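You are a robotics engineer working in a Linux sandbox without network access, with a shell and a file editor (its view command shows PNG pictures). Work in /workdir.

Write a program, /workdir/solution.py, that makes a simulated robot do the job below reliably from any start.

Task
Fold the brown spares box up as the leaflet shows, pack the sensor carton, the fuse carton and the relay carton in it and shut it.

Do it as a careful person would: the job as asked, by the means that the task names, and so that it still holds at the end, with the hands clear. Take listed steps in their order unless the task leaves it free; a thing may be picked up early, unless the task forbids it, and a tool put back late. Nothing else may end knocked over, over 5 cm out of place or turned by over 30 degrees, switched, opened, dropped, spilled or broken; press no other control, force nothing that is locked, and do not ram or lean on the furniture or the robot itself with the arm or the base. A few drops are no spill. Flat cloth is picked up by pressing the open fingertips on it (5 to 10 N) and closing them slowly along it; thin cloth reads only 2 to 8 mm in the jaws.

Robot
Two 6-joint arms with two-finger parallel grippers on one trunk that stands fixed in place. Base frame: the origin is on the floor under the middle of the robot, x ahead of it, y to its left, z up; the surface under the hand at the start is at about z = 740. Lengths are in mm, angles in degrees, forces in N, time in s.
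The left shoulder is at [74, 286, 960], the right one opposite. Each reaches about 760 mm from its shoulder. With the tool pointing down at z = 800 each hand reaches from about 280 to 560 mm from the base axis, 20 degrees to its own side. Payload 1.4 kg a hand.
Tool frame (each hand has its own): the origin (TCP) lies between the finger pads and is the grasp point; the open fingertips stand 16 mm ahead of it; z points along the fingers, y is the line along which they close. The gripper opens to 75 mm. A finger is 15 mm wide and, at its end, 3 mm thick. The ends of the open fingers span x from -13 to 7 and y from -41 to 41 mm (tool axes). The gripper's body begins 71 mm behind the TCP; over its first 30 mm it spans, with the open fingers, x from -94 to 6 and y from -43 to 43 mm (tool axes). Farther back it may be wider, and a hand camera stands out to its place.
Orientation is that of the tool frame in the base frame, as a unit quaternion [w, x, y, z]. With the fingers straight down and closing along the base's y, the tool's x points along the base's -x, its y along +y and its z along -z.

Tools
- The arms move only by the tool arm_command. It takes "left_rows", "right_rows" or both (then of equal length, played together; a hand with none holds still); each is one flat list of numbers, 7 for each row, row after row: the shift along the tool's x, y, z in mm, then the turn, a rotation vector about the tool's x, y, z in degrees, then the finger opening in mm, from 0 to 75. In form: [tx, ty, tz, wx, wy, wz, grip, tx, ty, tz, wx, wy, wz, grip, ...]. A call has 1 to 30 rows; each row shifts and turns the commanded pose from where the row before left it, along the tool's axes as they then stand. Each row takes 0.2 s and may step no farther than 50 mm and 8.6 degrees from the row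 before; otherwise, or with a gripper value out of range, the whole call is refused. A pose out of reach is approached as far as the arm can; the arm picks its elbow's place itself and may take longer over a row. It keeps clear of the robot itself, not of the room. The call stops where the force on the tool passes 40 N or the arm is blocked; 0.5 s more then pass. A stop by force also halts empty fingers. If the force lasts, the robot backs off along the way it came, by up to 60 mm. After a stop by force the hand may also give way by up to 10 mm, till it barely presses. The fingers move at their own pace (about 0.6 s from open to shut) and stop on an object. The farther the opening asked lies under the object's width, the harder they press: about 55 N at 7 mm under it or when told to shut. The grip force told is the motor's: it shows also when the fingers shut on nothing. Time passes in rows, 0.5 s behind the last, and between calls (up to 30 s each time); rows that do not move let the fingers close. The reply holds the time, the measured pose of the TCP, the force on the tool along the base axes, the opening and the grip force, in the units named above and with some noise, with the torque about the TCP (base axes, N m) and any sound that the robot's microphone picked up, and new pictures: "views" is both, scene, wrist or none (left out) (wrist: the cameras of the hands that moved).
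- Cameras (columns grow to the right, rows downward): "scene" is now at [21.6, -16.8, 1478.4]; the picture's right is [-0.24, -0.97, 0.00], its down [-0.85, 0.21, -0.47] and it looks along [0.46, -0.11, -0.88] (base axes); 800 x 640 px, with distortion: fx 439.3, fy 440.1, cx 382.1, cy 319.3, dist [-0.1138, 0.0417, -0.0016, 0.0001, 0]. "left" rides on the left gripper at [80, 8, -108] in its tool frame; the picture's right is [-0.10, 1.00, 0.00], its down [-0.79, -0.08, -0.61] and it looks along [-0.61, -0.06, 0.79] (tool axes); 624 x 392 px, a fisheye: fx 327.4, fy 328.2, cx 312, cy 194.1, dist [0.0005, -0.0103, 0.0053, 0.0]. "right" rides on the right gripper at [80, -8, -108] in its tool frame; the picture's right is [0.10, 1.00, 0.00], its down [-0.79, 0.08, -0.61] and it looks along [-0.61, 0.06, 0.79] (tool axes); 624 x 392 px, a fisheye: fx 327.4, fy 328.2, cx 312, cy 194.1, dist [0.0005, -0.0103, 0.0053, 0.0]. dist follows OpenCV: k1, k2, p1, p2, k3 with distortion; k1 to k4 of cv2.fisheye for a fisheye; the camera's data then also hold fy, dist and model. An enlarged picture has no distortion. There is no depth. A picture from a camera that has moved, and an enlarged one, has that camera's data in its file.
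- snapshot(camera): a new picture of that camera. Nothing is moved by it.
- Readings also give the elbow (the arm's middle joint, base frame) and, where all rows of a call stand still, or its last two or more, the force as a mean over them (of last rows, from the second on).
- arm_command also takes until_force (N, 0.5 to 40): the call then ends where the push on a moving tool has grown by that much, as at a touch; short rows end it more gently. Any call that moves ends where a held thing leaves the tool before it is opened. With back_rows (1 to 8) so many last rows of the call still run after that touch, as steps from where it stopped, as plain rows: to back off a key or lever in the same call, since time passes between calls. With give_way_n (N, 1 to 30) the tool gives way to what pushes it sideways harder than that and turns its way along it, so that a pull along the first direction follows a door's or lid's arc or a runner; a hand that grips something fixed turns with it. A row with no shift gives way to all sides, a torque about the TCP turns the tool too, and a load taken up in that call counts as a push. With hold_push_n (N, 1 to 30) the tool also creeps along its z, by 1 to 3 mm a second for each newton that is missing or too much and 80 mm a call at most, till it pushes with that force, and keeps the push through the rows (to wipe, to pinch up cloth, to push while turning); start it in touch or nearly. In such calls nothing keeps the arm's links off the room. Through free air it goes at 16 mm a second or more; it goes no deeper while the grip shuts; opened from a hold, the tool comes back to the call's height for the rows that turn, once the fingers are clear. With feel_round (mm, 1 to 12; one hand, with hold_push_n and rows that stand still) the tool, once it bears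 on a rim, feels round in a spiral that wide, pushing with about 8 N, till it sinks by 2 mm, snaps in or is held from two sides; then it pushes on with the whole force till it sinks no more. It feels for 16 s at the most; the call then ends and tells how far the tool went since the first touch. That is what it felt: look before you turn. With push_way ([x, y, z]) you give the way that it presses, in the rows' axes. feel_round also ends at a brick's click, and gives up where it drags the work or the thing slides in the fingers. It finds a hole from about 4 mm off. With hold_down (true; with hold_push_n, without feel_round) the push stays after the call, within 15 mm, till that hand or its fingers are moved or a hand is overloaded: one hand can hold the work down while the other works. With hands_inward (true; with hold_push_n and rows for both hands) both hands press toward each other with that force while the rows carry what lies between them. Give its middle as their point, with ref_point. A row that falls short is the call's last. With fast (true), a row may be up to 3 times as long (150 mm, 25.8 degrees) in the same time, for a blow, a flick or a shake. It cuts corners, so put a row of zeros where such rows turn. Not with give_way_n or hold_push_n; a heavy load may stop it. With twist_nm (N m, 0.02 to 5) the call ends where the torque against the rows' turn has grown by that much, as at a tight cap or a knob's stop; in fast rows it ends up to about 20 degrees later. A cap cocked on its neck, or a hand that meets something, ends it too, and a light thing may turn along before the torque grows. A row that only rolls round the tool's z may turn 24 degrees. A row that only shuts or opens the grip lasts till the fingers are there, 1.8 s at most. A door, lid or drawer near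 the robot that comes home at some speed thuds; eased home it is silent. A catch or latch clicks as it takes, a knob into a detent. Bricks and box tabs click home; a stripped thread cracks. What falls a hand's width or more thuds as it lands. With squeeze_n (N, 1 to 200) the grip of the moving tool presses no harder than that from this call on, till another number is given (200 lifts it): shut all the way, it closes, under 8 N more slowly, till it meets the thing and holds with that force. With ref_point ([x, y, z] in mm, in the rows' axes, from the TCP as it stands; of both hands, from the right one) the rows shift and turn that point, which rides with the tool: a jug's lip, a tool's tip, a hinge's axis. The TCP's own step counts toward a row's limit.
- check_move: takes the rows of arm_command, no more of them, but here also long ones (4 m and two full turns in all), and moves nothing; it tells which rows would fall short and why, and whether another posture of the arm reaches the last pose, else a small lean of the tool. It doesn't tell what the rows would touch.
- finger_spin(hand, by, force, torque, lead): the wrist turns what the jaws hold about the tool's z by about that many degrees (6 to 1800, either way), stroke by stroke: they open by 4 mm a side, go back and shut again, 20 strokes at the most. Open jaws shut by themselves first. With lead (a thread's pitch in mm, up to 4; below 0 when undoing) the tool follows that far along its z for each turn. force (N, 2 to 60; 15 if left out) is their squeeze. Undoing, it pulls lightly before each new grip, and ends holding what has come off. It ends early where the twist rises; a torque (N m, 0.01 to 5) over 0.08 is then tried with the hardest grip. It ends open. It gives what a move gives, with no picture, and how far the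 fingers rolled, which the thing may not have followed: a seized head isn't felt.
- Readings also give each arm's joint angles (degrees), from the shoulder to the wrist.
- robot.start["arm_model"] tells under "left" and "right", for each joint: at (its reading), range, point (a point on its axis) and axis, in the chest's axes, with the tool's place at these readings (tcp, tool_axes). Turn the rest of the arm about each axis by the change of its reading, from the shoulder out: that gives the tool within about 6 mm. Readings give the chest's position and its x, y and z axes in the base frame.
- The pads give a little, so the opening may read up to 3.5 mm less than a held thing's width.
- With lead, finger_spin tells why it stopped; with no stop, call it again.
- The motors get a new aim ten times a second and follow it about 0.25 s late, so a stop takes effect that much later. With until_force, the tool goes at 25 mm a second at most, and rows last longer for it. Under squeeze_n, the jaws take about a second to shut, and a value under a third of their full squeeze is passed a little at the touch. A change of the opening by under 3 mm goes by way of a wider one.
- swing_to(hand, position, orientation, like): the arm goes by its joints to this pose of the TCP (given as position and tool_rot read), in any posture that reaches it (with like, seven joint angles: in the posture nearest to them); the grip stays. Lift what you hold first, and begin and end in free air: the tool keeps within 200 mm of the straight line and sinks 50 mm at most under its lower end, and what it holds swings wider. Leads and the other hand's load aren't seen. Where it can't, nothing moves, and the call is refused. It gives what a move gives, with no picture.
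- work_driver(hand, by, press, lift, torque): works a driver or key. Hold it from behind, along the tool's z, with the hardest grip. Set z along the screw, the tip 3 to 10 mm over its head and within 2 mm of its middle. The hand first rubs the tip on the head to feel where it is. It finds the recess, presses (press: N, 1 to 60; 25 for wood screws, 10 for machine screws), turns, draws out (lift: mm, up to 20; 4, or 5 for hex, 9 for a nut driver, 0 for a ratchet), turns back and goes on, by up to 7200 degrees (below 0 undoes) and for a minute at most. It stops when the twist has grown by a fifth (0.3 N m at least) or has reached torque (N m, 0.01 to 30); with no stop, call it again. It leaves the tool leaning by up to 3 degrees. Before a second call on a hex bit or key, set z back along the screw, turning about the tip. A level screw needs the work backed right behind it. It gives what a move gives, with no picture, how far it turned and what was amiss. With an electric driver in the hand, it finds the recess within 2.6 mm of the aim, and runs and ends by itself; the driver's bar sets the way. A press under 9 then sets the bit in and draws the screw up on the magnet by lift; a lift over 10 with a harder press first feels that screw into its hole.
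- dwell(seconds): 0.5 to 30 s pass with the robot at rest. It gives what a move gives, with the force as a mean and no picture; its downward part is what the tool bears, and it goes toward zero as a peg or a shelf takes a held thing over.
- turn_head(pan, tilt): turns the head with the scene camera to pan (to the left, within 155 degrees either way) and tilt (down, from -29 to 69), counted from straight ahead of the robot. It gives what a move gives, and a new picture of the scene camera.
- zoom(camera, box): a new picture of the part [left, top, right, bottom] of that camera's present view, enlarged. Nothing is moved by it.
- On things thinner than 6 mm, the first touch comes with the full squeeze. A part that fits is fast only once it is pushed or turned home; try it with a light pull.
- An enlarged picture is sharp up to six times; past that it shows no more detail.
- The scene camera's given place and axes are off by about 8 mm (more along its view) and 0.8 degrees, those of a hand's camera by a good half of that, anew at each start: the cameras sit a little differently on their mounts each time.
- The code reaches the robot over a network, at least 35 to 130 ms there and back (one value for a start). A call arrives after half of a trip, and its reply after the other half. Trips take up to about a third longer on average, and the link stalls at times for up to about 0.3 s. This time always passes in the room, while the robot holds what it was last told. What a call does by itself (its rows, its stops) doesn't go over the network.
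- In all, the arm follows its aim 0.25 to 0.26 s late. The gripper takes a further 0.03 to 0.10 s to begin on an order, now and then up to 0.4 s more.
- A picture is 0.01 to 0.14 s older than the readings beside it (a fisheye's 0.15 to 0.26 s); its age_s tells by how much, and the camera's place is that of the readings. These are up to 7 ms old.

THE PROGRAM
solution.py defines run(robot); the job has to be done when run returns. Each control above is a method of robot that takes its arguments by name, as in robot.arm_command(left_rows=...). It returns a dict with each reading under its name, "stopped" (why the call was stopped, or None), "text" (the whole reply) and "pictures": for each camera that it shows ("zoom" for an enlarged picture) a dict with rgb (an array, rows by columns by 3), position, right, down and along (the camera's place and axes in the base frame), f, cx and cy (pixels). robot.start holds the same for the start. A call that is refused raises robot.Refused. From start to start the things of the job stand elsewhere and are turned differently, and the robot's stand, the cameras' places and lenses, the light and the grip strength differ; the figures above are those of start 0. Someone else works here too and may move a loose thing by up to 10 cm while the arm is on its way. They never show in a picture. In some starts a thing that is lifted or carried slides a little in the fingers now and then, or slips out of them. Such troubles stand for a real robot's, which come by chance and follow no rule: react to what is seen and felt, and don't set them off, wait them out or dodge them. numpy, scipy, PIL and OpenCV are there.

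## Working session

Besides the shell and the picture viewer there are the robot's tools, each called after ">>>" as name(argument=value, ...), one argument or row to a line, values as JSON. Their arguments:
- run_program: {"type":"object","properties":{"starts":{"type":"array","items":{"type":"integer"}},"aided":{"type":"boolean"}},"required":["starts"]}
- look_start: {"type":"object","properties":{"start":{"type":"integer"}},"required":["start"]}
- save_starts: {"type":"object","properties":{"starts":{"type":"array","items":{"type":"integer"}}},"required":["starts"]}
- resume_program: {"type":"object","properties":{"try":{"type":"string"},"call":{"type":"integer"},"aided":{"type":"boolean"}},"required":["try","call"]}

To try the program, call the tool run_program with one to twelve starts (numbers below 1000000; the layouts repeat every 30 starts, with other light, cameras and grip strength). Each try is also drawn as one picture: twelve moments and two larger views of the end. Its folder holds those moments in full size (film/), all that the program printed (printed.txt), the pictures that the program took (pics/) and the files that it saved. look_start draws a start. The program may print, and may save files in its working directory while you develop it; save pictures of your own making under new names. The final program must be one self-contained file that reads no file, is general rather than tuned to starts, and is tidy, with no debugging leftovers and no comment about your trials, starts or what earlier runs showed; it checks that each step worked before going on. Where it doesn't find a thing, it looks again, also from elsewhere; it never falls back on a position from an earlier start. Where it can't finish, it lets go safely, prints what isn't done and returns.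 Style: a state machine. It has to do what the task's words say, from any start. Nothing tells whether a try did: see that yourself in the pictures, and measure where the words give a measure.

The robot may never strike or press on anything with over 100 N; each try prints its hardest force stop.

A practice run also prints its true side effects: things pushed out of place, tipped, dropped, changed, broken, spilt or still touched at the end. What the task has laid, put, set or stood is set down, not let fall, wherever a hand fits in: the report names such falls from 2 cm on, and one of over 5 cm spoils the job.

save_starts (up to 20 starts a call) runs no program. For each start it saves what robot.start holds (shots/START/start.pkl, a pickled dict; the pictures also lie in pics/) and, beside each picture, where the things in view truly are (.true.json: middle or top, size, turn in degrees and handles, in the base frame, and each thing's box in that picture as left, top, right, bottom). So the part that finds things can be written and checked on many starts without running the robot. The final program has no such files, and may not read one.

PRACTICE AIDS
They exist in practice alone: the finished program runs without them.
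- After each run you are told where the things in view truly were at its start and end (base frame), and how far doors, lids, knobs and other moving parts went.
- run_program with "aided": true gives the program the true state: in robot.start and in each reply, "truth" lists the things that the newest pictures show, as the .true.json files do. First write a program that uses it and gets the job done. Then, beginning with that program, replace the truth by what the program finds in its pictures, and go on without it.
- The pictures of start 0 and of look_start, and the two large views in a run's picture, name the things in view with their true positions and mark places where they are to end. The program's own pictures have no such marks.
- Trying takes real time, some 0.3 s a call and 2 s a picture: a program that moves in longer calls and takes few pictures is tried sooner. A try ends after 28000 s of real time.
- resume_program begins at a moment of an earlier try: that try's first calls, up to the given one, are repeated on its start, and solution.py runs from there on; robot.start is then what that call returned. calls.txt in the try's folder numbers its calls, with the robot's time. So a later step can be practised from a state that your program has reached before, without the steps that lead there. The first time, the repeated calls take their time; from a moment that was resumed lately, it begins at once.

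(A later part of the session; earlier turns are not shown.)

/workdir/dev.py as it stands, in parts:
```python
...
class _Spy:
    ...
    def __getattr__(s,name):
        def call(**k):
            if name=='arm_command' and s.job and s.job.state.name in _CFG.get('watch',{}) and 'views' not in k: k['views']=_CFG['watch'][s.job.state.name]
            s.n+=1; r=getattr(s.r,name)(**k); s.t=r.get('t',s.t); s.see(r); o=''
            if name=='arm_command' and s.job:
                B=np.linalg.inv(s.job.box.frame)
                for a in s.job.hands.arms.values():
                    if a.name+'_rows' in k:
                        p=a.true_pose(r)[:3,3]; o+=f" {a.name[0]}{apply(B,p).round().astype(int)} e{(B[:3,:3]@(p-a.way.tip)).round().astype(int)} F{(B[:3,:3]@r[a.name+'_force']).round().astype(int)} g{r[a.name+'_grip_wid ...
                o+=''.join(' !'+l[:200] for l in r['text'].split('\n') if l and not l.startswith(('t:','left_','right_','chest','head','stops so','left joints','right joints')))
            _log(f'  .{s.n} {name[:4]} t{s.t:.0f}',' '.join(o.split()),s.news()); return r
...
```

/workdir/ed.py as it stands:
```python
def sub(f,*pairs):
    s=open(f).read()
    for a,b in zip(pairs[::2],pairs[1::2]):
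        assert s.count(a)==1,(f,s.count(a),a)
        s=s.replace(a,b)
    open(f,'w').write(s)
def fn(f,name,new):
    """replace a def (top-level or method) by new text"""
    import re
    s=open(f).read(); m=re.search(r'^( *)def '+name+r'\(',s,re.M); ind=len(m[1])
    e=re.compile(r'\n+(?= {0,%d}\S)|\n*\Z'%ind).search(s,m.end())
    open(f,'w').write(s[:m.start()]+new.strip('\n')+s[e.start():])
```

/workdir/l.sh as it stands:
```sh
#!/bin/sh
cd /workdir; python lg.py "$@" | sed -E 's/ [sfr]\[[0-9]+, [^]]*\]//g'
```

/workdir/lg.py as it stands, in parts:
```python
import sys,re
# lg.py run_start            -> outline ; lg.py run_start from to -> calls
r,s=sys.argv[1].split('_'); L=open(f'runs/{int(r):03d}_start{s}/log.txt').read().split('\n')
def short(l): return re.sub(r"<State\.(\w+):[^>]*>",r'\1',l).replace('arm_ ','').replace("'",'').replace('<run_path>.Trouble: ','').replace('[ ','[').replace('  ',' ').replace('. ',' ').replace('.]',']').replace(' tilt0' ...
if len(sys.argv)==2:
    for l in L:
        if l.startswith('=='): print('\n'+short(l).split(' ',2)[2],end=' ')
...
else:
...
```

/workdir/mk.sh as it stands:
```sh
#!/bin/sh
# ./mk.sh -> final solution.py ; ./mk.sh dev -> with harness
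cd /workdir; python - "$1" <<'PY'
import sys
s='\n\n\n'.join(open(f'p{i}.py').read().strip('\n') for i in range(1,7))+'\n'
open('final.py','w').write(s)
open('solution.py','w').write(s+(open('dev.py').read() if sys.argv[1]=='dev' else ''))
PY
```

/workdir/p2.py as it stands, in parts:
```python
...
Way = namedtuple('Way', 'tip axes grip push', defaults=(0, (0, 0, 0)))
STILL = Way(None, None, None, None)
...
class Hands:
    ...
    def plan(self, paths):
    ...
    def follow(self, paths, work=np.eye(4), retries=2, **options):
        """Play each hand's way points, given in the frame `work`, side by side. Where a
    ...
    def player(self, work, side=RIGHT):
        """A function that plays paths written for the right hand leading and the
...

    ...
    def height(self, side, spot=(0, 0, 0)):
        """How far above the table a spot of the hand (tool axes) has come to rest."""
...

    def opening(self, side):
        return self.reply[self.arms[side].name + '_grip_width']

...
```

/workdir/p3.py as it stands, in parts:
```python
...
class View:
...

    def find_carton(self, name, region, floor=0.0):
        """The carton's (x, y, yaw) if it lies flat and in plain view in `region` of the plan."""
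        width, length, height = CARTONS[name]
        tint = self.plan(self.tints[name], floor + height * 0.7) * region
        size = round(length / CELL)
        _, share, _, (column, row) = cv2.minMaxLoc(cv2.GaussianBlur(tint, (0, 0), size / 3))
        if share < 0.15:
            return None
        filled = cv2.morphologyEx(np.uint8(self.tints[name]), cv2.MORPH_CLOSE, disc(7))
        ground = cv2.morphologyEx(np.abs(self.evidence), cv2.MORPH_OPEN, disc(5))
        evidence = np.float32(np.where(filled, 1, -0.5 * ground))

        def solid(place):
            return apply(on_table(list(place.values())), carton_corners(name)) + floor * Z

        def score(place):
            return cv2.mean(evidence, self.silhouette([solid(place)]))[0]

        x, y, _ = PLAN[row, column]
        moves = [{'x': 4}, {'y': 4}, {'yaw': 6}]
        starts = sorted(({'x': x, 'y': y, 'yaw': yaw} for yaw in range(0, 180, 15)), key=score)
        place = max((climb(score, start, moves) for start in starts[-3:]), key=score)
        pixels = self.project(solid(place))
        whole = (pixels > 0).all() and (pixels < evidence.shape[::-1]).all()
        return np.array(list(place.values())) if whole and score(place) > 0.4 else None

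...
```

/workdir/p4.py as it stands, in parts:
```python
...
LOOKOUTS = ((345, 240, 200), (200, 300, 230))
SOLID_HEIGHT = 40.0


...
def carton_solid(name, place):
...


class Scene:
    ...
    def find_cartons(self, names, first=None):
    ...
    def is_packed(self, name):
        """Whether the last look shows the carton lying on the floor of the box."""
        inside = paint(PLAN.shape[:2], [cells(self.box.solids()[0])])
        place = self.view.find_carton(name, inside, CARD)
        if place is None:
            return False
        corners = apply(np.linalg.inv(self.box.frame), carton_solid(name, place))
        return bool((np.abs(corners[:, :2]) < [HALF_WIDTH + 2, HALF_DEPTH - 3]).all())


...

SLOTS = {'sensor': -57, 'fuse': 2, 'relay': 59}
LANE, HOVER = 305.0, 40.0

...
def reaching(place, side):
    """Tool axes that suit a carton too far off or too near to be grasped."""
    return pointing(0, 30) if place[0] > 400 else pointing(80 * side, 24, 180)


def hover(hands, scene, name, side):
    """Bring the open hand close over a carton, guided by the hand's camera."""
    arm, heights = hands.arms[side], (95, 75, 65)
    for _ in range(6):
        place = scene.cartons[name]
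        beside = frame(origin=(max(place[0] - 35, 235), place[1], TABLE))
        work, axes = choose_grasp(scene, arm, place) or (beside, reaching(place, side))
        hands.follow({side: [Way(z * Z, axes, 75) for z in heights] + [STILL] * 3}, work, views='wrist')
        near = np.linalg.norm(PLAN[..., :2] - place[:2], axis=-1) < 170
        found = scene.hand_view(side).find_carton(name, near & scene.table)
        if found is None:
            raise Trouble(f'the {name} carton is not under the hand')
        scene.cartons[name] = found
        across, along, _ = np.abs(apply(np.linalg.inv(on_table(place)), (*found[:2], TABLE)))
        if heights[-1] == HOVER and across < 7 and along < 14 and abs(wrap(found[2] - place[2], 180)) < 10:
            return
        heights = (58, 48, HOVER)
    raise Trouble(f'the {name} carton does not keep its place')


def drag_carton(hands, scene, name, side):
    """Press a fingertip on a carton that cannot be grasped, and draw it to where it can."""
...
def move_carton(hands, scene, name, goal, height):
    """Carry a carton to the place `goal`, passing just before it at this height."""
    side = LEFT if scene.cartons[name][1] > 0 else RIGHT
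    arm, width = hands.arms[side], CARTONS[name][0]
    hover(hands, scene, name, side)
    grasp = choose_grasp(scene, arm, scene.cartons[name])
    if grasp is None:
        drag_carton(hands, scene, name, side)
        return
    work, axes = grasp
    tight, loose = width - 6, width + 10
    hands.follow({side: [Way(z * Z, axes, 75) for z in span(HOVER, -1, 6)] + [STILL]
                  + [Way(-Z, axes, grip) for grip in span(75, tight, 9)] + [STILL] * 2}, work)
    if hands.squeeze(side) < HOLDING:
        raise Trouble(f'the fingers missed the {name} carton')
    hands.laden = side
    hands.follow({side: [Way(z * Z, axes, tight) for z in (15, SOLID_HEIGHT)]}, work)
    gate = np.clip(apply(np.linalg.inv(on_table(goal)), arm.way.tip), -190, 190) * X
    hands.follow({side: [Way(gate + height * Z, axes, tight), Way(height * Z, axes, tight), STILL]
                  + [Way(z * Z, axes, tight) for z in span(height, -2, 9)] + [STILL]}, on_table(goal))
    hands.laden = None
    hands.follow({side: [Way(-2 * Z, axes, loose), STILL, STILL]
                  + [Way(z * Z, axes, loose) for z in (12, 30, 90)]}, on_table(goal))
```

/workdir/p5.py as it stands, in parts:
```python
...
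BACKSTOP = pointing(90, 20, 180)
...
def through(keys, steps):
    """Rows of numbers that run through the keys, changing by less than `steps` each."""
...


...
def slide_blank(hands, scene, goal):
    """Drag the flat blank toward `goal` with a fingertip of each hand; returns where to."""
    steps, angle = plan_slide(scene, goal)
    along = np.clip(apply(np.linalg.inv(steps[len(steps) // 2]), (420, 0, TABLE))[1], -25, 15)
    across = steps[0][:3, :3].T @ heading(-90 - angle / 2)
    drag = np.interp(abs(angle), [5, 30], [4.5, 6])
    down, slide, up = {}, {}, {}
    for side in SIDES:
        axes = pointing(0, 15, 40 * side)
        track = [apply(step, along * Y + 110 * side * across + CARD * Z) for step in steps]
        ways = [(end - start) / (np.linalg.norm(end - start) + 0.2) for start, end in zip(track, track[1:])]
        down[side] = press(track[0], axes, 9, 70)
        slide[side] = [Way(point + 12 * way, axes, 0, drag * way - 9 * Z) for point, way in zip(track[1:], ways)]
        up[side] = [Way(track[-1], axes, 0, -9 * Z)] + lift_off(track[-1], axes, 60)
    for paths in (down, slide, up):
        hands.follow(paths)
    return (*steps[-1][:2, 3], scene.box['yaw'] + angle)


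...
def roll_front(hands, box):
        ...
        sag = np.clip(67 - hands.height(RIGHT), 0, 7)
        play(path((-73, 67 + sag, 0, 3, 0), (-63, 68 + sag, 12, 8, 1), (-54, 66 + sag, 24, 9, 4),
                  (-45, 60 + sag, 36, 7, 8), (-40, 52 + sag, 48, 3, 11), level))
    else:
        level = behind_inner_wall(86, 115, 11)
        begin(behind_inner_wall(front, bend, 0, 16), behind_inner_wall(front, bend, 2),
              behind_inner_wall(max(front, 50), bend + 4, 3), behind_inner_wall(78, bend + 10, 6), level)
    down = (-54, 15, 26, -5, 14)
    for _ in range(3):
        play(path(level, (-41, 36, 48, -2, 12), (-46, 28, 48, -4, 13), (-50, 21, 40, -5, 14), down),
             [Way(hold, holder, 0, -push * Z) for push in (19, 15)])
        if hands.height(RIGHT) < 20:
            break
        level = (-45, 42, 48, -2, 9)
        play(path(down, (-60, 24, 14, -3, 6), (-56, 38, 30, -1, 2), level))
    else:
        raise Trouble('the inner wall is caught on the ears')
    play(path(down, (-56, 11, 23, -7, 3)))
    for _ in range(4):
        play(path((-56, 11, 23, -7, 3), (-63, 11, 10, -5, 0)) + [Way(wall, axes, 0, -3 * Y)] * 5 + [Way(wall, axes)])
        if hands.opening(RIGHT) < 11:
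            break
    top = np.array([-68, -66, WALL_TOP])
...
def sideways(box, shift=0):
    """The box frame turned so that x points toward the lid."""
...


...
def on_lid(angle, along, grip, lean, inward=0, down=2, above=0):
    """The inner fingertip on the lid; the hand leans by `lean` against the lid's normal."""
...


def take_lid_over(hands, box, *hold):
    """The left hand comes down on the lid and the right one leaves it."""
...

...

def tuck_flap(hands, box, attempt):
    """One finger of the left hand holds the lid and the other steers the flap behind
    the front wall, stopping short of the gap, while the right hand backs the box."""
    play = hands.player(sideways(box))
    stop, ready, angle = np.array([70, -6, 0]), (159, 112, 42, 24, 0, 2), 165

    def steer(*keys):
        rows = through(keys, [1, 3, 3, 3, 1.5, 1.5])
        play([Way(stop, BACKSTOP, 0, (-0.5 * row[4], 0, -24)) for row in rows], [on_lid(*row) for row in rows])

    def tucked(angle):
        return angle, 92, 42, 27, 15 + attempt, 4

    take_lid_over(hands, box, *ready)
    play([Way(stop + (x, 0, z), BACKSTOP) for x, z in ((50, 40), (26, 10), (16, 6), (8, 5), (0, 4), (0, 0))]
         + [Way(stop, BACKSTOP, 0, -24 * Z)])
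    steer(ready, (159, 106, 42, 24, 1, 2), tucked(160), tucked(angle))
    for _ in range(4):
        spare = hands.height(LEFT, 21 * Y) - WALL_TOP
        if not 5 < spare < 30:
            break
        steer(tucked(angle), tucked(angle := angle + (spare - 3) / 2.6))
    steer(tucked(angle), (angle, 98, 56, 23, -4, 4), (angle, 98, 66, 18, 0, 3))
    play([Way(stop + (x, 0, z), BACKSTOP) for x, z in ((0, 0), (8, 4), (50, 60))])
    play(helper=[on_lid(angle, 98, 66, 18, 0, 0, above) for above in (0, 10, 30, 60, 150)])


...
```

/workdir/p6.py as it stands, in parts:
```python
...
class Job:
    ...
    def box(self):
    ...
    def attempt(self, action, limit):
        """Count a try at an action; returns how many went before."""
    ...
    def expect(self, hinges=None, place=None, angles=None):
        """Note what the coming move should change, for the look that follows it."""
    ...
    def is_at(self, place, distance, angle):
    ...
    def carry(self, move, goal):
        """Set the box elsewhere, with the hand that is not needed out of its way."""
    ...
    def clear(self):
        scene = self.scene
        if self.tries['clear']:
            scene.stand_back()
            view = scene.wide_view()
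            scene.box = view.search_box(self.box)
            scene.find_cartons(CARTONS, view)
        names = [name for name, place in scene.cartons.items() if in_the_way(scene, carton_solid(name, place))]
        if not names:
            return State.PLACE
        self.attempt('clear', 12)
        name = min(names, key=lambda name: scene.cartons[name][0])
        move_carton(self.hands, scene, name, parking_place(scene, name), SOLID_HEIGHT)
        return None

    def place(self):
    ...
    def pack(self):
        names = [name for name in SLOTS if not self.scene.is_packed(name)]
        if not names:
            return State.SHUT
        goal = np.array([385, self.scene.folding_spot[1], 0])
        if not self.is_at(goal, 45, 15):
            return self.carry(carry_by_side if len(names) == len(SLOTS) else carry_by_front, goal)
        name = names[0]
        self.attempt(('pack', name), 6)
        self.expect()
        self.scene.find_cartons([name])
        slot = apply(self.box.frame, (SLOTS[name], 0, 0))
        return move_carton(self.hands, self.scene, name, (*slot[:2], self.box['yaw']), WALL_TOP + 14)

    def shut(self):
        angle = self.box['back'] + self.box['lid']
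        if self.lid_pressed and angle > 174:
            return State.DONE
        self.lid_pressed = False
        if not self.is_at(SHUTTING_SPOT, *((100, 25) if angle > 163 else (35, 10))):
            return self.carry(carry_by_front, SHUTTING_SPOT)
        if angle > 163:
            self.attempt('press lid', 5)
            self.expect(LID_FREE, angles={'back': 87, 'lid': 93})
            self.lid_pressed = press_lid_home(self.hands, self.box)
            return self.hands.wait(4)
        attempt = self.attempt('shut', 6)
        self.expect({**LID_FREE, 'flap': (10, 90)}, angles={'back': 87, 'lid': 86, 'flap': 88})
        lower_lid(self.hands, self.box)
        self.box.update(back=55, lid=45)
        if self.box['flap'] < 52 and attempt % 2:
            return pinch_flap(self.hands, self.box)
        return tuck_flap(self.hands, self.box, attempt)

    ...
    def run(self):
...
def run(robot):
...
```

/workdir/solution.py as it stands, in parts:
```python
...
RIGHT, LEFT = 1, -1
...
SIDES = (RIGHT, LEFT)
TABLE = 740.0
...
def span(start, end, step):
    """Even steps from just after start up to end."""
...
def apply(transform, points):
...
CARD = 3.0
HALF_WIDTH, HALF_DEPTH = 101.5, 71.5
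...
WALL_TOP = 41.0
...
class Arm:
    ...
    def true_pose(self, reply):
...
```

```bash
cd /workdir && for s in 44 47 60 68 72 73 76 78; do echo "## $s"; python - $s <<'E'
import sys,re,subprocess
s=sys.argv[1]
L=open(f'runs/093_start{s}/log.txt').read().split('\n')
i=[k for k,l in enumerate(L) if l.startswith('== SHUT shut 0')][0]
n=int(re.search(r'ck(\d+)',L[i])[1])
o=subprocess.run(['./l.sh',f'93_{s}',str(n+8),str(n+16)],capture_output=True,text=True).stdout
print([re.search(r'LF=\S+',l)[0] for l in L[:i] if l.startswith(' look') and 'LF=' in l][-1],'ck',n)
for l in o.split('\n'):
    if re.search(r'g(4\d|6\d)/',l) and ' l[' in l: print(l[:5],l[l.index(' l['):])
E
done
```

```text
## 44
LF=60/63 ck 222
 .230  l[1 -54 81] e[1 0 1] F[0 0 4] g42/0 
 .231  l[1 -27 65] e[1 8 4] F[-6 -2 2] g43/3 BW=84 L=78 LF=117 box[390 -23 -85]
 .232  l[0 -29 52] e[0 8 4] F[-6 -3 1] g43/3 L=84
 .233  l[2 -59 50] e[2 -2 -1] F[3 -3 3] g66/0 LF=89 box[387  4 -85]
 .234  l[2 -59 50] e[2 -2 0] F[4 -5 3] g66/0 
 .235  l[-5 -55 196] e[-5 2 -4] F[2 -3 -2] g66/0 
 .236  l[7 -159 216] e[-2 -2 0] F[-5 2 1] g66/0 
 .238  l[2 -50 65] e[2 1 2] F[-1 0 3] g40/0 
## 47
LF=62/63 ck 200
 .208  l[1 -54 76] e[1 0 -4] F[0 0 2] g42/0 
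 .209  l[0 -30 60] e[0 5 -1] F[-6 -3 2] g43/3 BW=85 L=82 LF=111 box[388 -27 -87]
 .210  l[0 -31 50] e[0 5 -2] F[-5 -3 1] g43/3 L=86
 .211  l[2 -61 50] e[2 -3 -5] F[5 -5 2] g66/0 LF=89 box[386  0 -87]
 .212  l[2 -61 50] e[2 -3 -5] F[5 -5 2] g66/0 
 .213  l[-8 -53 202] e[-8 5 -3] F[4 -3 -2] g66/0 
 .214  l[9 -157 210] e[-3 -1 -5] F[-6 1 1] g66/0 
 .216  l[2 -51 61] e[2 0 1] F[-1 0 4] g40/0 
## 60
LF=60/62 ck 231
 .239  l[4 -54 77] e[4 -1 -3] F[0 -1 4] g42/0 
 .240  l[2 -29 61] e[2 6 0] F[-5 -1 1] g42/3 BW=85 L=81 LF=113 box[380 -17 -85]
 .241  l[2 -30 51] e[2 6 -1] F[-5 -3 0] g42/4 L=85
 .242  l[3 -60 49] e[3 -3 -5] F[5 -4 1] g68/0 LF=89 box[380  2 -84]
 .243  l[3 -60 50] e[3 -2 -5] F[4 -5 1] g66/0 box[380  3 -84]
 .244  l[-4 -52 198] e[-4 5 -6] F[2 -4 -2] g66/0 
 .245  l[10 -156 212] e[0 -2 -4] F[-6 1 1] g66/0 
 .247  l[4 -52 61] e[4 -1 0] F[0 0 4] g40/0
## 68
LF=63/65 ck 217
 .225  l[2 -51 81] e[2 2 0] F[-1 0 4] g42/0
 .226  l[3 -28 64] e[3 7 3] F[-7 -3 2] g42/3 BW=84 LBE=89 L=79 LF=116 box[389 -18 -86]
 .227  l[2 -30 51] e[2 6 2] F[-6 -3 2] g42/3 L=85
 .228  l[2 -56 52] e[2 1 1] F[5 -4 2] g66/0 L=82 LF=88 box[388  2 -87]
 .229  l[3 -57 52] e[3 1 1] F[5 -4 3] g66/0 
 .230  l[-4 -54 198] e[-4 4 -3] F[2 -3 -1] g66/0 LF=85
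 .231  l[12 -154 215] e[-2 -1 1] F[-5 1 2] g66/0 
 .233  l[2 -47 68] e[2 3 1] F[0 0 2] g40/0 
## 72
LF=59/62 ck 223
 .231  l[1 -53 78] e[1 0 -2] F[-1 0 3] g42/0 
 .232  l[1 -28 63] e[1 7 2] F[-6 -3 2] g43/3 BW=84 LBE=89 RBE=89 L=79 LF=116 box[384 -21 -87]
 .233  l[0 -30 53] e[0 7 3] F[-6 -3 1] g43/3 L=84 box[385 -21 -87]
 .234  l[0 -30 50] e[0 7 2] F[-6 -4 2] g43/4 
 .235  l[2 -59 48] e[2 -2 -2] F[5 -5 3] g66/0 LF=89 box[381  6 -87]
 .236  l[2 -59 48] e[2 -2 -2] F[5 -4 2] g66/0 
 .237  l[-5 -54 195] e[-5 4 -5] F[3 -2 -1] g66/0 
 .238  l[8 -156 214] e[-3 -2 -2] F[-4 2 2] g66/0 
## 73
LF=64/65 ck 215
 .223  l[-1 -51 83] e[-1 3 2] F[0 -1 2] g42/0 box[367 -20 -87]
 .224  l[2 -27 68] e[2 8 7] F[-7 -3 3] g43/4 BW=84 L=77 LF=119 box[367 -22 -87]
 .225  l[1 -29 53] e[1 8 7] F[-5 -4 3] g43/4 L=84 box[367 -22 -87] tilt1
 .226  l[1 -28 50] e[1 8 6] F[-5 -5 1] g43/4 L=86
 .227  l[-2 -52 49] e[-2 6 3] F[5 -4 1] g66/1 L=83 LF=92 box[367 -1 -88]
 .228  l[-2 -53 49] e[-2 5 3] F[5 -2 2] g66/1 
 .229  l[-3 -55 192] e[-3 3 -4] F[4 -3 -3] g66/0 RBE=88 LBE=87 BW=51 L=48 LF=70 box[367  1 -88]
 .230  l[9 -153 215] e[-3 0 2] F[-6 1 2] g66/0 
## 76
LF=63/64 ck 220
 .228  l[1 -52 80] e[1 1 0] F[0 1 3] g42/0 
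 .229  l[3 -25 65] e[3 10 4] F[-6 -3 2] g43/4 L=77 BW=84 LF=119 box[392 -13 -84]
 .230  l[3 -27 53] e[3 9 5] F[-6 -4 2] g43/4 L=83 LBE=89 box[392 -14 -85]
 .231  l[3 -28 50] e[3 9 4] F[-5 -4 3] g43/4 
 .232  l[1 -54 49] e[1 4 0] F[5 -3 2] g67/0 LF=88 box[392  9 -86]
 .233  l[1 -54 49] e[1 4 0] F[4 -3 2] g66/0 
 .234  l[-3 -54 193] e[-3 4 -5] F[0 -1 -2] g67/0 
 .235  l[13 -153 212] e[1 -1 -2] F[-5 1 1] g67/0 
## 78
LF=66/68 ck 224
 .232  l[1 -54 81] e[1 -1 1] F[0 0 3] g42/0
 .233  l[1 -31 64] e[1 4 3] F[-6 -3 2] g42/4 BW=84 L=79 LF=116 box[388 -17 -86]
 .234  l[1 -33 52] e[1 4 3] F[-6 -3 3] g42/3 L=85
 .235  l[0 -58 51] e[0 0 0] F[5 -3 2] g66/0 L=83 LF=88 box[386  5 -87]
 .236  l[1 -58 51] e[1 0 0] F[4 -4 2] g66/0 
 .237  l[-7 -55 199] e[-7 3 -2] F[6 -3 -1] g66/0 
 .238  l[9 -153 212] e[-3 -1 0] F[-4 1 2] g66/0 
 .240  l[2 -50 67] e[2 0 2] F[0 1 3] g40/0 
```

```bash
cd /workdir && cat ed.py && mkdir -p bak093 && cp p?.py bak093/ && cat > /tmp/e.py <<'E'
from ed import *
fn('p5.py','tuck_flap','''def tuck_flap(hands, box, force):
    """One finger of the left hand pushes the lid down while the other bends the flap behind the
    front wall; the hand straightens as it sinks, to keep out of the gap. The right hand backs the box."""
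    play = hands.player(sideways(box))
    stop, ready, angle = np.array([70, -6, 0]), (159, 112, 42, 24, 0, 2), 170

    def steer(*keys):
        rows = through(keys, [1, 3, 3, 3, 1.5, 1.5])
        play([Way(stop, BACKSTOP, 0, (-0.5 * row[4], 0, -24)) for row in rows], [on_lid(*row) for row in rows])

    def tucked(angle):
        return angle, 92, 42, np.interp(angle, [165, 177, 190], [27, 6, -7]), force, 4

    take_lid_over(hands, box, *ready)
    play([Way(stop + (x, 0, z), BACKSTOP) for x, z in ((50, 40), (26, 10), (16, 6), (8, 5), (0, 4), (0, 0))]
         + [Way(stop, BACKSTOP, 0, -push * Z) for push in (4, 24)])
    steer(ready, (159, 106, 42, 24, 1, 2), tucked(160), tucked(165))
    steer(tucked(165), tucked(angle))
    for _ in range(4):
        spare = hands.height(LEFT, -21 * Y) - WALL_TOP - 9
        if not 1.5 < spare < 25:
            break
        steer(tucked(angle), tucked(angle := min(angle + spare / 1.6, 186)))
    steer(tucked(angle), (angle, 92, 50, 178 - angle, 0, 4), (angle, 92, 64, 178 - angle, 0, 3))
    play([Way(stop + (x, 0, z), BACKSTOP) for x, z in ((0, 0), (8, 4), (50, 60))])
    play(helper=[on_lid(angle, 92, 64, 178 - angle, 0, 0, above) for above in (0, 10, 30, 60, 150)])
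''')
sub('p6.py','tuck_flap(self.hands, self.box, attempt)','tuck_flap(self.hands, self.box, 15 + attempt % 3)')
sub('p5.py','''    for paths in (down, slide, up):
        hands.follow(paths)
''','''    for _ in range(3):
        hands.follow(down)
        if not any([hands.correct_height(side, CARD) for side in SIDES]):
            break
    hands.follow(slide)
    hands.follow(up)
''')
sub('p2.py','''    def opening(self, side):''','''    def correct_height(self, side, surface):
        """Where a pressing fingertip reads well below the surface, correct the readings and say so."""
        error = surface - self.height(side)
        if error > 4:
            self.arms[side].base_error = self.arms[side].base_error + error * Z
        return error > 4

    def opening(self, side):''')
sub('p3.py','''    def find_carton(self, name, region, floor=0.0):
        """The carton's (x, y, yaw) if it lies flat and in plain view in `region` of the plan."""''','''    def find_carton(self, name, region, floor=0.0, cut_off=0):
        """The carton's (x, y, yaw) if it lies flat in `region` of the plan, with
        no more than `cut_off` pixels of it beyond the picture's border."""''')
sub('p3.py','''        whole = (pixels > 0).all() and (pixels < evidence.shape[::-1]).all()
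''','''        whole = (pixels > -cut_off).all() and (pixels - cut_off < evidence.shape[::-1]).all()
''')
sub('p4.py','find_carton(name, near & scene.table)','find_carton(name, near & scene.table, cut_off=60)')
sub('p4.py',"if place[0] > 400 else","if place[0] > 300 else")
sub('p4.py','''    hands.follow({side: [Way(z * Z, axes, 75) for z in span(HOVER, -1, 6)] + [STILL]
                  + [Way(-Z, axes, grip) for grip in span(75, tight, 9)] + [STILL] * 2}, work)''','''    hands.follow({side: [Way(z * Z, axes, 75) for z in span(HOVER, -1, 6)]
                  + [Way(-Z, axes, grip, -2.5 * Z) for grip in (75, 75, *span(75, tight, 9), tight, tight)]}, work)''')
sub('p4.py','''        corners = apply(np.linalg.inv(self.box.frame), carton_solid(name, place))
        return bool((np.abs(corners[:, :2]) < [HALF_WIDTH + 2, HALF_DEPTH - 3]).all())
''','''        corners = apply(np.linalg.inv(self.box.frame), carton_solid(name, place))[:, :2]
        return (np.abs(corners) < [HALF_WIDTH + 2, HALF_DEPTH - 3]).all() and abs(corners[:, 0].mean() - SLOTS[name]) < 22

    def is_against_box(self, name):
        """Whether the carton lies outside the box with no room for a finger between them."""
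        x, y, _ = np.abs(apply(np.linalg.inv(self.box.frame), (*self.cartons[name][:2], TABLE)))
        return -15 < x - HALF_WIDTH < 50 and y < HALF_DEPTH + 45
''')
sub('p4.py','lying on the floor of the box."""','lying in its place on the floor of the box."""')
sub('p4.py','''SLOTS = {'sensor': -57, 'fuse': 2, 'relay': 59}
''','')
sub('p4.py','''SOLID_HEIGHT = 40.0
''','''SLOTS = {'sensor': -57, 'fuse': 2, 'relay': 59}
''')
sub('p4.py','LANE, HOVER = 305.0, 40.0','LANE, HOVER, LIFTED, OVER_WALL = 305.0, 40.0, 40.0, WALL_TOP + 26')
sub('p4.py','SOLID_HEIGHT','LIFTED'); sub('p6.py','SOLID_HEIGHT','LIFTED')
s=open('p6.py').read(); a=s.index("        goal = np.array([385, self.scene.folding_spot[1], 0])"); b=s.index("    def shut(self):")
s=s[:a]+'''        name, goal = names[0], np.array([385, self.scene.folding_spot[1], 0])
        if not self.is_at(goal, 300, 60):
            return self.carry(carry_by_side, goal)
        self.scene.find_cartons([name])
        self.attempt(('pack', name), 8)
        self.expect()
        if self.scene.is_against_box(name):
            side = LEFT if self.scene.cartons[name][1] > self.box['y'] else RIGHT
            return drag_carton(self.hands, self.scene, name, side)
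        if not self.is_at(goal, 45, 15):
            return self.carry(carry_by_front, goal)
        slot = apply(self.box.frame, (SLOTS[name], 0, 0))
        return move_carton(self.hands, self.scene, name, (*slot[:2], self.box['yaw']), OVER_WALL)

'''+s[b:]; open('p6.py','w').write(s)
E
PYTHONPATH=. python /tmp/e.py && echo '{"stop":[],"tmax":830,"resume":"/workdir/runs/093_start81/ck_240.pkl","watch":{},"ck":0}' > cfg.json && ./mk.sh dev && python -m py_compile solution.py
```

```text
def sub(f,*pairs):
    s=open(f).read()
    for a,b in zip(pairs[::2],pairs[1::2]):
        assert s.count(a)==1,(f,s.count(a),a)
        s=s.replace(a,b)
    open(f,'w').write(s)
def fn(f,name,new):
    """replace a def (top-level or method) by new text"""
    import re
    s=open(f).read(); m=re.search(r'^( *)def '+name+r'\(',s,re.M); ind=len(m[1])
    e=re.compile(r'\n+(?= {0,%d}\S)|\n*\Z'%ind).search(s,m.end())
    open(f,'w').write(s[:m.start()]+new.strip('\n')+s[e.start():])
```

>>> resume_program(
  try="093_start81",
  call=240,
  aided=true,
)

```text
start 81: the program ran to its end; ended at 801 s after 28 calls; force stops 0; side effects: none; picture: runs/094_start81/film.png
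truly, at the start (base frame, mm): brown spares box middle [500.0, -33.0, 741.0], turned 94.0 degrees; sensor carton middle [404.0, 172.0, 752.0], turned -83.0 degrees; brown spares box inside top [498.0, -33.0, 743.0], turned 94.0 degrees; fuse carton middle [357.0, -262.0, 750.0], turned 71.0 degrees; relay carton middle [618.0, -259.0, 753.0], turned 4.0 degrees; brown spares box left lid wing middle [330.0, -157.0, 741.0], turned to 0.0 degrees (shut 90.0, open 0.0); brown spares box left back ear middle [419.0, -160.0, 741.0], turned to 0.0 degrees (shut 90.0, open 0.0); brown spares box right lid wing middle [314.0, 65.0, 741.0], turned to 0.0 degrees (shut 90.0, open 0.0); brown spares box right back ear middle [401.0, 80.0, 741.0], turned to 0.0 degrees (shut 90.0, open 0.0); brown spares box left side middle [509.0, -153.0, 741.0], turned to 0.0 degrees (shut 90.0, open 0.0); brown spares box lid middle [324.0, -46.0, 741.0], turned to -0.0 degrees (shut 90.0, open 0.0); brown spares box right side middle [491.0, 87.0, 741.0], turned to 0.0 degrees (shut 90.0, open 0.0); brown spares box back wall middle [409.0, -40.0, 741.0], turned to -0.0 degrees (shut 90.0, open 0.0); brown spares box lid flap middle [243.0, -52.0, 741.0], turned to -0.0 degrees (shut 90.0, open 0.0); brown spares box left front ear middle [600.0, -146.0, 741.0], turned to 0.0 degrees (shut 90.0, open 0.0); brown spares box right front ear middle [583.0, 94.0, 741.0], turned to 0.0 degrees (shut 90.0, open 0.0)
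truly, at the end (base frame, mm): brown spares box middle [387.0, -24.0, 741.0], turned -177.0 degrees; sensor carton middle [444.0, -23.0, 755.0], turned -175.0 degrees; brown spares box inside top [387.0, -26.0, 743.0], turned -177.0 degrees; fuse carton middle [386.0, -25.0, 753.0], turned 3.0 degrees; relay carton middle [328.0, -26.0, 756.0], turned -177.0 degrees; brown spares box wall top middle [383.0, 45.0, 780.0], turned to 86.0 degrees (shut 90.0, open 0.0); brown spares box front wall middle [383.0, 48.0, 761.0], turned to 89.2 degrees (shut 90.0, open 0.0); brown spares box back wall middle [391.0, -96.0, 761.0], turned to 86.7 degrees (shut 90.0, open 0.0); brown spares box inner wall middle [383.0, 41.0, 761.0], turned to 92.9 degrees (shut 90.0, open 0.0); brown spares box lid flap middle [383.0, 36.0, 765.0], turned to 86.0 degrees (shut 90.0, open 0.0); brown spares box right back ear middle [312.0, -97.0, 760.0], turned to 89.3 degrees (shut 90.0, open 0.0); brown spares box right front ear middle [306.0, 40.0, 760.0], turned to 89.5 degrees (shut 90.0, open 0.0); brown spares box lid middle [387.0, -31.0, 780.0], turned to 93.1 degrees (shut 90.0, open 0.0); brown spares box left back ear middle [470.0, -88.0, 760.0], turned to 89.3 degrees (shut 90.0, open 0.0); brown spares box right lid wing middle [293.0, -34.0, 766.0], turned to 99.9 degrees (shut 90.0, open 0.0); brown spares box right side middle [286.0, -30.0, 761.0], turned to 91.7 degrees (shut 90.0, open 0.0)
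truly, parts that move: brown spares box left lid wing turns from 90 (shut) to 0 (open) degrees: 0 at the start, 0 to 170.3 on the way, 98.5 at the end; brown spares box left back ear turns from 90 (shut) to 0 (open) degrees: 0 at the start, -72.7 to 158.1 on the way, 89.3 at the end; brown spares box right lid wing turns from 90 (shut) to 0 (open) degrees: 0 at the start, 0 to 172 on the way, 99.9 at the end; brown spares box right back ear turns from 90 (shut) to 0 (open) degrees: 0 at the start, -74.3 to 162 on the way, 89.3 at the end; brown spares box left side turns from 90 (shut) to 0 (open) degrees: 0 at the start, -0.1 to 158.7 on the way, 90.5 at the end; brown spares box lid turns from 90 (shut) to 0 (open) degrees: -0 at the start, -0.5 to 93.1 on the way, 93.1 at the end; brown spares box right side turns from 90 (shut) to 0 (open) degrees: 0 at the start, -0.1 to 159.2 on the way, 91.7 at the end; brown spares box back wall turns from 90 (shut) to 0 (open) degrees: -0 at the start, -0.6 to 90.7 on the way, 86.7 at the end
The box is folded, packed and shut.
DONE t801 {'clear': 5, 'slide': 4}
```

```bash
cd /workdir && ./l.sh 94_81 247 270
```

```text
 .247 t760 r[7 136 70] e[1 -4 0] F[0 -1 -3] g0/38 l[2 -53 82] e[2 0 1] F[0 -1 3] g42/0 
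 .248 t762 r[8 72 -2] e[2 2 -2] F[2 3 23] g0/39 l[2 -53 81] e[2 0 1] F[0 0 3] g42/0 
 .249 t767 r[8 71 -2] e[2 1 -2] F[2 8 22] g0/39 l[1 -21 67] e[1 14 6] F[-5 -1 3] g43/3 BW=84 L=75 LF=123 box[387 -26 -86]
 .250 t769 r[8 71 -2] e[2 1 -2] F[2 8 22] g0/39 l[2 -19 69] e[2 18 14] F[4 -12 3] g43/3 L=73
 .251 t772 r[8 71 -2] e[2 1 -2] F[3 9 22] g0/38 l[2 -18 70] e[2 21 36] F[4 -14 11] g43/5 
 .252 t773 r[8 71 -2] e[2 1 -2] F[2 9 22] g0/39 l[2 -18 70] e[2 20 39] F[0 -11 13] g43/5 
 .253 t774 r[8 71 -2] e[2 1 -2] F[2 10 22] g0/38 l[2 -18 70] e[2 20 39] F[-1 -10 13] g43/6 
 .254 t775 r[8 71 -2] e[2 1 -2] F[2 9 22] g0/39 l[2 -18 69] e[2 20 38] F[-2 -10 14] g43/6 
 .255 t779 r[8 72 -3] e[2 2 -3] F[-2 2 23] g0/38 l[-3 -40 41] e[-3 12 8] F[-3 6 5] g64/0 BW=88 L=92 LF=87 box[387 -25 -87]
 .256 t781 r[1 122 60] e[-5 2 0] F[0 -1 -2] g0/39 l[-3 -41 41] e[-3 11 8] F[-3 5 4] g64/0
 .257 t783 l[-6 -49 184] e[-6 3 0] F[4 -3 -1] g64/0 RBE=89 box[387 -24 -87]
 .258 t785 r[28 171 215] e[-3 1 1] F[0 -1 -3] g0/39 l[9 -157 214] e[-2 -2 -1] F[-5 1 1] g64/0 
 look True 0.98 [390 -20 -86] [2 4 0] BW=87/86 L=90/92 LF=86/87
== SHUT press lid 0 t785 ck257
 .260 t789 l[2 -50 54] e[2 2 2] F[-1 1 1] g40/0 
 .261 t790 l[0 -49 52] e[0 3 2] F[-1 0 2] g40/0 
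 .262 t791 l[1 -50 46] e[1 2 4] F[1 -1 3] g40/0 
 .263 t792 l[1 -50 44] e[1 3 6] F[0 0 2] g40/0 
 .264 t794 l[1 -50 43] e[1 2 6] F[0 -1 4] g40/0 
 .265 t795 l[-1 -48 103] e[-1 4 -5] F[0 0 -2] g40/0 
 .266 dwel t799 
 .267 t801 r[33 149 112] e[4 -1 2] F[0 0 2] g0/39 l[11 -155 109] e[0 -4 -1] F[-5 1 -1] g40/0 
 look True 0.98 [389 -20 -86] [2 4 0] BW=87/87 L=90/93
```

```bash
cd /workdir && cat > /tmp/e.py <<'E'
from ed import *
fn('p5.py','tuck_flap','''def tuck_flap(hands, box, force):
    """The left hand stands one finger on the lid and bends the flap in with the other, while the right
    hand backs the box. It then bears down and eases its jaws, so that the flap slides off behind the wall."""
    play = hands.player(sideways(box))
    stop, ready = np.array([70, -6, 0]), (159, 112, 42, 24, 0, 2)
    bent, loaded = (165, 92, 42, 27, force, 4), (177, 92, 42, 7, force, 10)

    def steer(*keys):
        rows = through(keys, [1.5, 3, 4, 3, 1.5, 1.5])
        play([Way(stop, BACKSTOP, 0, (-0.5 * row[4], 0, -24)) for row in rows], [on_lid(*row) for row in rows])

    take_lid_over(hands, box, *ready)
    play([Way(stop + (x, 0, z), BACKSTOP) for x, z in ((50, 40), (26, 10), (16, 6), (8, 5), (0, 4), (0, 0))]
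         + [Way(stop, BACKSTOP, 0, -push * Z) for push in (4, 24)])
    steer(ready, (159, 106, 42, 24, 1, 2), (160, *bent[1:]), bent)
    steer(bent, loaded)
    steer(loaded, (177, 92, 48, 5, 9, 9))
    steer((177, 92, 48, 5, 9, 9), (177, 92, 54, 2, 2, 7))
    steer((177, 92, 54, 2, 2, 7), (177, 92, 64, 1, 0, 4))
    play([Way(stop + (x, 0, z), BACKSTOP) for x, z in ((0, 0), (8, 4), (50, 60))])
    play(helper=[on_lid(177, 92, 64, 1, 0, 0, above) for above in (0, 10, 30, 60, 150)])
''')
sub('dev.py',"g{r[a.name+'_grip_width']:.0f}/","{'a%.0f '%np.degrees(np.arcsin((B@a.true_pose(r))[1,2])) if s.job.state.name=='SHUT' else ''}g{r[a.name+'_grip_width']:.0f}/")
E
PYTHONPATH=. python /tmp/e.py && ./mk.sh dev && python -m py_compile solution.py
```

```text
(no output)
```

>>> resume_program(
  try="093_start81",
  call=240,
  aided=true,
)

```text
start 81: the program ran to its end; ended at 797 s after 25 calls; force stops 0; side effects: none; picture: runs/095_start81/film.png
truly, at the start (base frame, mm): brown spares box middle [500.0, -33.0, 741.0], turned 94.0 degrees; sensor carton middle [404.0, 172.0, 752.0], turned -83.0 degrees; brown spares box inside top [498.0, -33.0, 743.0], turned 94.0 degrees; fuse carton middle [357.0, -262.0, 750.0], turned 71.0 degrees; relay carton middle [618.0, -259.0, 753.0], turned 4.0 degrees; brown spares box left lid wing middle [330.0, -157.0, 741.0], turned to 0.0 degrees (shut 90.0, open 0.0); brown spares box left back ear middle [419.0, -160.0, 741.0], turned to 0.0 degrees (shut 90.0, open 0.0); brown spares box right lid wing middle [314.0, 65.0, 741.0], turned to 0.0 degrees (shut 90.0, open 0.0); brown spares box right back ear middle [401.0, 80.0, 741.0], turned to 0.0 degrees (shut 90.0, open 0.0); brown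 spares box left side middle [509.0, -153.0, 741.0], turned to 0.0 degrees (shut 90.0, open 0.0); brown spares box lid middle [324.0, -46.0, 741.0], turned to -0.0 degrees (shut 90.0, open 0.0); brown spares box right side middle [491.0, 87.0, 741.0], turned to 0.0 degrees (shut 90.0, open 0.0); brown spares box back wall middle [409.0, -40.0, 741.0], turned to -0.0 degrees (shut 90.0, open 0.0); brown spares box lid flap middle [243.0, -52.0, 741.0], turned to -0.0 degrees (shut 90.0, open 0.0); brown spares box left front ear middle [600.0, -146.0, 741.0], turned to 0.0 degrees (shut 90.0, open 0.0); brown spares box right front ear middle [583.0, 94.0, 741.0], turned to 0.0 degrees (shut 90.0, open 0.0)
truly, at the end (base frame, mm): brown spares box middle [385.0, -22.0, 741.0], turned -177.0 degrees; sensor carton middle [442.0, -22.0, 755.0], turned -176.0 degrees; brown spares box inside top [385.0, -24.0, 743.0], turned -177.0 degrees; fuse carton middle [384.0, -24.0, 753.0], turned 3.0 degrees; relay carton middle [326.0, -25.0, 756.0], turned -176.0 degrees; brown spares box wall top middle [381.0, 46.0, 780.0], turned to 85.0 degrees (shut 90.0, open 0.0); brown spares box front wall middle [381.0, 49.0, 761.0], turned to 89.2 degrees (shut 90.0, open 0.0); brown spares box inner wall middle [381.0, 42.0, 762.0], turned to 93.9 degrees (shut 90.0, open 0.0); brown spares box lid flap middle [382.0, 38.0, 766.0], turned to 86.2 degrees (shut 90.0, open 0.0); brown spares box back wall middle [389.0, -95.0, 761.0], turned to 86.7 degrees (shut 90.0, open 0.0); brown spares box right back ear middle [310.0, -95.0, 760.0], turned to 89.3 degrees (shut 90.0, open 0.0); brown spares box lid middle [386.0, -30.0, 780.0], turned to 93.0 degrees (shut 90.0, open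 0.0); brown spares box left back ear middle [469.0, -86.0, 760.0], turned to 89.3 degrees (shut 90.0, open 0.0); brown spares box right lid wing middle [291.0, -33.0, 766.0], turned to 99.6 degrees (shut 90.0, open 0.0); brown spares box right side middle [284.0, -28.0, 761.0], turned to 91.7 degrees (shut 90.0, open 0.0); brown spares box left lid wing middle [480.0, -21.0, 766.0], turned to 98.2 degrees (shut 90.0, open 0.0)
truly, parts that move: brown spares box left lid wing turns from 90 (shut) to 0 (open) degrees: 0 at the start, 0 to 98.8 on the way, 98.2 at the end; brown spares box left back ear turns from 90 (shut) to 0 (open) degrees: 0 at the start, 0 to 90.3 on the way, 89.3 at the end; brown spares box right lid wing turns from 90 (shut) to 0 (open) degrees: 0 at the start, 0 to 100.1 on the way, 99.6 at the end; brown spares box right back ear turns from 90 (shut) to 0 (open) degrees: 0 at the start, 0 to 91.6 on the way, 89.3 at the end; brown spares box left side turns from 90 (shut) to 0 (open) degrees: 0 at the start, 0 to 90.6 on the way, 90.5 at the end; brown spares box lid turns from 90 (shut) to 0 (open) degrees: -0 at the start, -0 to 93 on the way, 93 at the end; brown spares box right side turns from 90 (shut) to 0 (open) degrees: 0 at the start, 0 to 91.8 on the way, 91.7 at the end; brown spares box back wall turns from 90 (shut) to 0 (open) degrees: -0 at the start, -0 to 90.7 on the way, 86.7 at the end
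The box is folded, packed and shut.
DONE t797 {'clear': 5, 'slide': 4}
```

```bash
cd /workdir && ./l.sh 95_81 248 270
```

```text
 .248 t763 r[7 72 -2] e[1 2 -2] F[0 2 22] a-20 g0/39 l[2 -53 81] e[2 0 1] F[0 0 4] a3 g42/0 
 .249 t767 r[7 70 -2] e[1 0 -2] F[1 8 22] a-20 g0/39 l[2 -21 67] e[2 14 6] F[-5 -1 3] a13 g43/3 BW=84 L=75 LF=123 box[386 -25 -86]
 .250 t769 r[7 70 -2] e[1 0 -2] F[2 9 21] a-20 g0/39 l[3 -20 67] e[3 19 22] F[3 -14 11] a8 g44/6 L=73
 .251 t772 r[7 71 -2] e[1 1 -2] F[0 5 22] a-20 g0/38 l[2 -23 60] e[2 18 14] F[4 -10 9] a6 g50/15 RBE=89 L=78 LF=116 box[386 -25 -87]
 .252 t774 r[7 72 -3] e[1 2 -3] F[2 4 22] a-20 g0/39 l[2 -35 47] e[2 11 0] F[5 -3 4] a1 g55/2 BW=88 L=86 LF=91 box[386 -25 -86]
 .253 t775 r[7 72 -3] e[1 2 -3] F[1 3 23] a-20 g0/39 l[2 -49 44] e[2 4 -4] F[-3 4 2] a-1 g64/0 L=90 box[385 -23 -87]
 .254 t777 r[4 119 61] e[-2 -1 1] F[0 -1 -2] a-20 g0/40 l[2 -50 44] e[2 2 -4] F[-2 4 1] a-1 g64/0
 .255 t779 l[-3 -50 203] e[-3 2 5] F[6 -5 -2] a-1 g64/0 LF=88 box[385 -22 -87]
 .256 t781 r[26 170 216] e[-4 1 1] F[0 0 -2] a-25 g0/38 l[10 -157 214] e[0 -3 -1] F[-5 1 2] a24 g64/0 
 look True 0.99 [388 -18 -86] [2 4 1] BW=86/86 L=90/90 LF=84/88
== SHUT press lid 0 t781 ck255
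 .258 t786 l[1 -50 54] e[1 2 2] F[1 1 3] a-8 g40/0 
 .259 t787 l[0 -49 52] e[0 3 2] F[1 -1 2] a-8 g40/0 
 .260 t788 l[-1 -49 47] e[-1 3 5] F[0 1 3] a-8 g40/0 
 .261 t789 l[0 -49 43] e[0 3 6] F[-1 0 3] a-7 g40/0 L=93
 .262 t790 l[-1 -49 105] e[-1 3 -3] F[1 -1 -2] a-8 g40/0 
 .263 dwel t795 
 .264 t797 r[31 150 111] e[1 -1 1] F[-1 1 2] a-25 g0/38 l[8 -151 109] e[-2 -1 -1] F[-5 2 -1] a24 g40/0 
 look True 0.98 [388 -18 -86] [2 4 1] BW=87/87 L=99/93
```

```bash
cd /workdir; echo '{"stop":[],"tmax":1200,"watch":{},"ck":1}' > cfg.json && ./mk.sh dev && timeout 500 python dry2.py full 4 4 25 2>&1 | tail -12 | cut -c1-200
```

```text
# 4CLEAR 3.4; Traceback (most recent call last):
  File "/workdir/dry2.py", line 66, in <module>
    s=job.state; job.step()
                 ~~~~~~~~^^
  File "<string>", line 1855, in step
  File "<string>", line 1673, in clear
  File "/workdir/dry2.py", line 53, in move_carton
    o=TRUE[n]; _mc(h,s,n,g,z)
               ~~~^^^^^^^^^^^
  File "<string>", line 1112, in move_carton
  File "<string>", line 1085, in hover
TypeError: HV.<lambda>() got an unexpected keyword argument 'cut_off'
```

```bash
cd /workdir && grep -n "class HV" -A2 dry2.py | cut -c1-250; sed -i -E '/class HV/,+1s/lambda ([a-z_, ]*):/lambda \1,**k:/' dry2.py; timeout 500 python dry2.py full 4 4 25 2>&1 | tail -12 | cut -c1-400
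```

```text
49:class HV: find_carton=staticmethod(lambda n,r:TRUE[n])
50-Scene.hand_view=lambda s,side:HV; Scene.is_packed=lambda s,n:job.tries['pack',n] and abs(TRUE[n][1])<150
51-_mc=move_carton; _pn=drag_carton

# 4CLEAR 3.4;  s[547 278  33]>[360 330]PLACE 22.8; CALIBRATE 34.4; CREASE_SIDES 41.4; RAISE_SIDES 80.6; FOLD_EARS 134.6; CREASE_FRONT 209.0; ROLL_FRONT 231.6; LOCK_FRONT 231.6; CREASE_BACK 231.6;    t294 crease_wall xmin 167 lean right 12
   t296 stand_by xmin 166
FOLD_WINGS 296.2; FOLD_FLAP 374.8;    t380 carry_by_side xmin 170
   t385 carry_by_side xmin 177
RAISE_BACK 426.6; PACK 449.0;  s[360 330   0]>[385  57] f[ 379 -341   15]>[385  -2] r[ 487 -400   35]>[385 -59]SHUT 522.8; DONE 595.8;  t 595.8
# 25CLEAR 2.4;  f[ 378 -231   17]>[ 360 -350] r[ 494 -189  -71]>[ 480 -350]PLACE 45.4; CALIBRATE 57.6; CREASE_SIDES 64.6; RAISE_SIDES 103.8; FOLD_EARS 157.8; CREASE_FRONT 232.2; ROLL_FRONT 254.8; LOCK_FRONT 254.8; CREASE_BACK 254.8;    t317 crease_wall xmin 167 lean right 12
   t319 stand_by xmin 166
FOLD_WINGS 319.4; FOLD_FLAP 398.0;    t403 carry_by_side xmin 170
   t408 carry_by_side xmin 177
RAISE_BACK 449.8; PACK 472.2;  s[451 339 -10]>[385  57] f[ 360 -350    0]>[385  -2] r[ 480 -350    0]>[385 -59]SHUT 545.6; DONE 618.6;  t 618.6
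```

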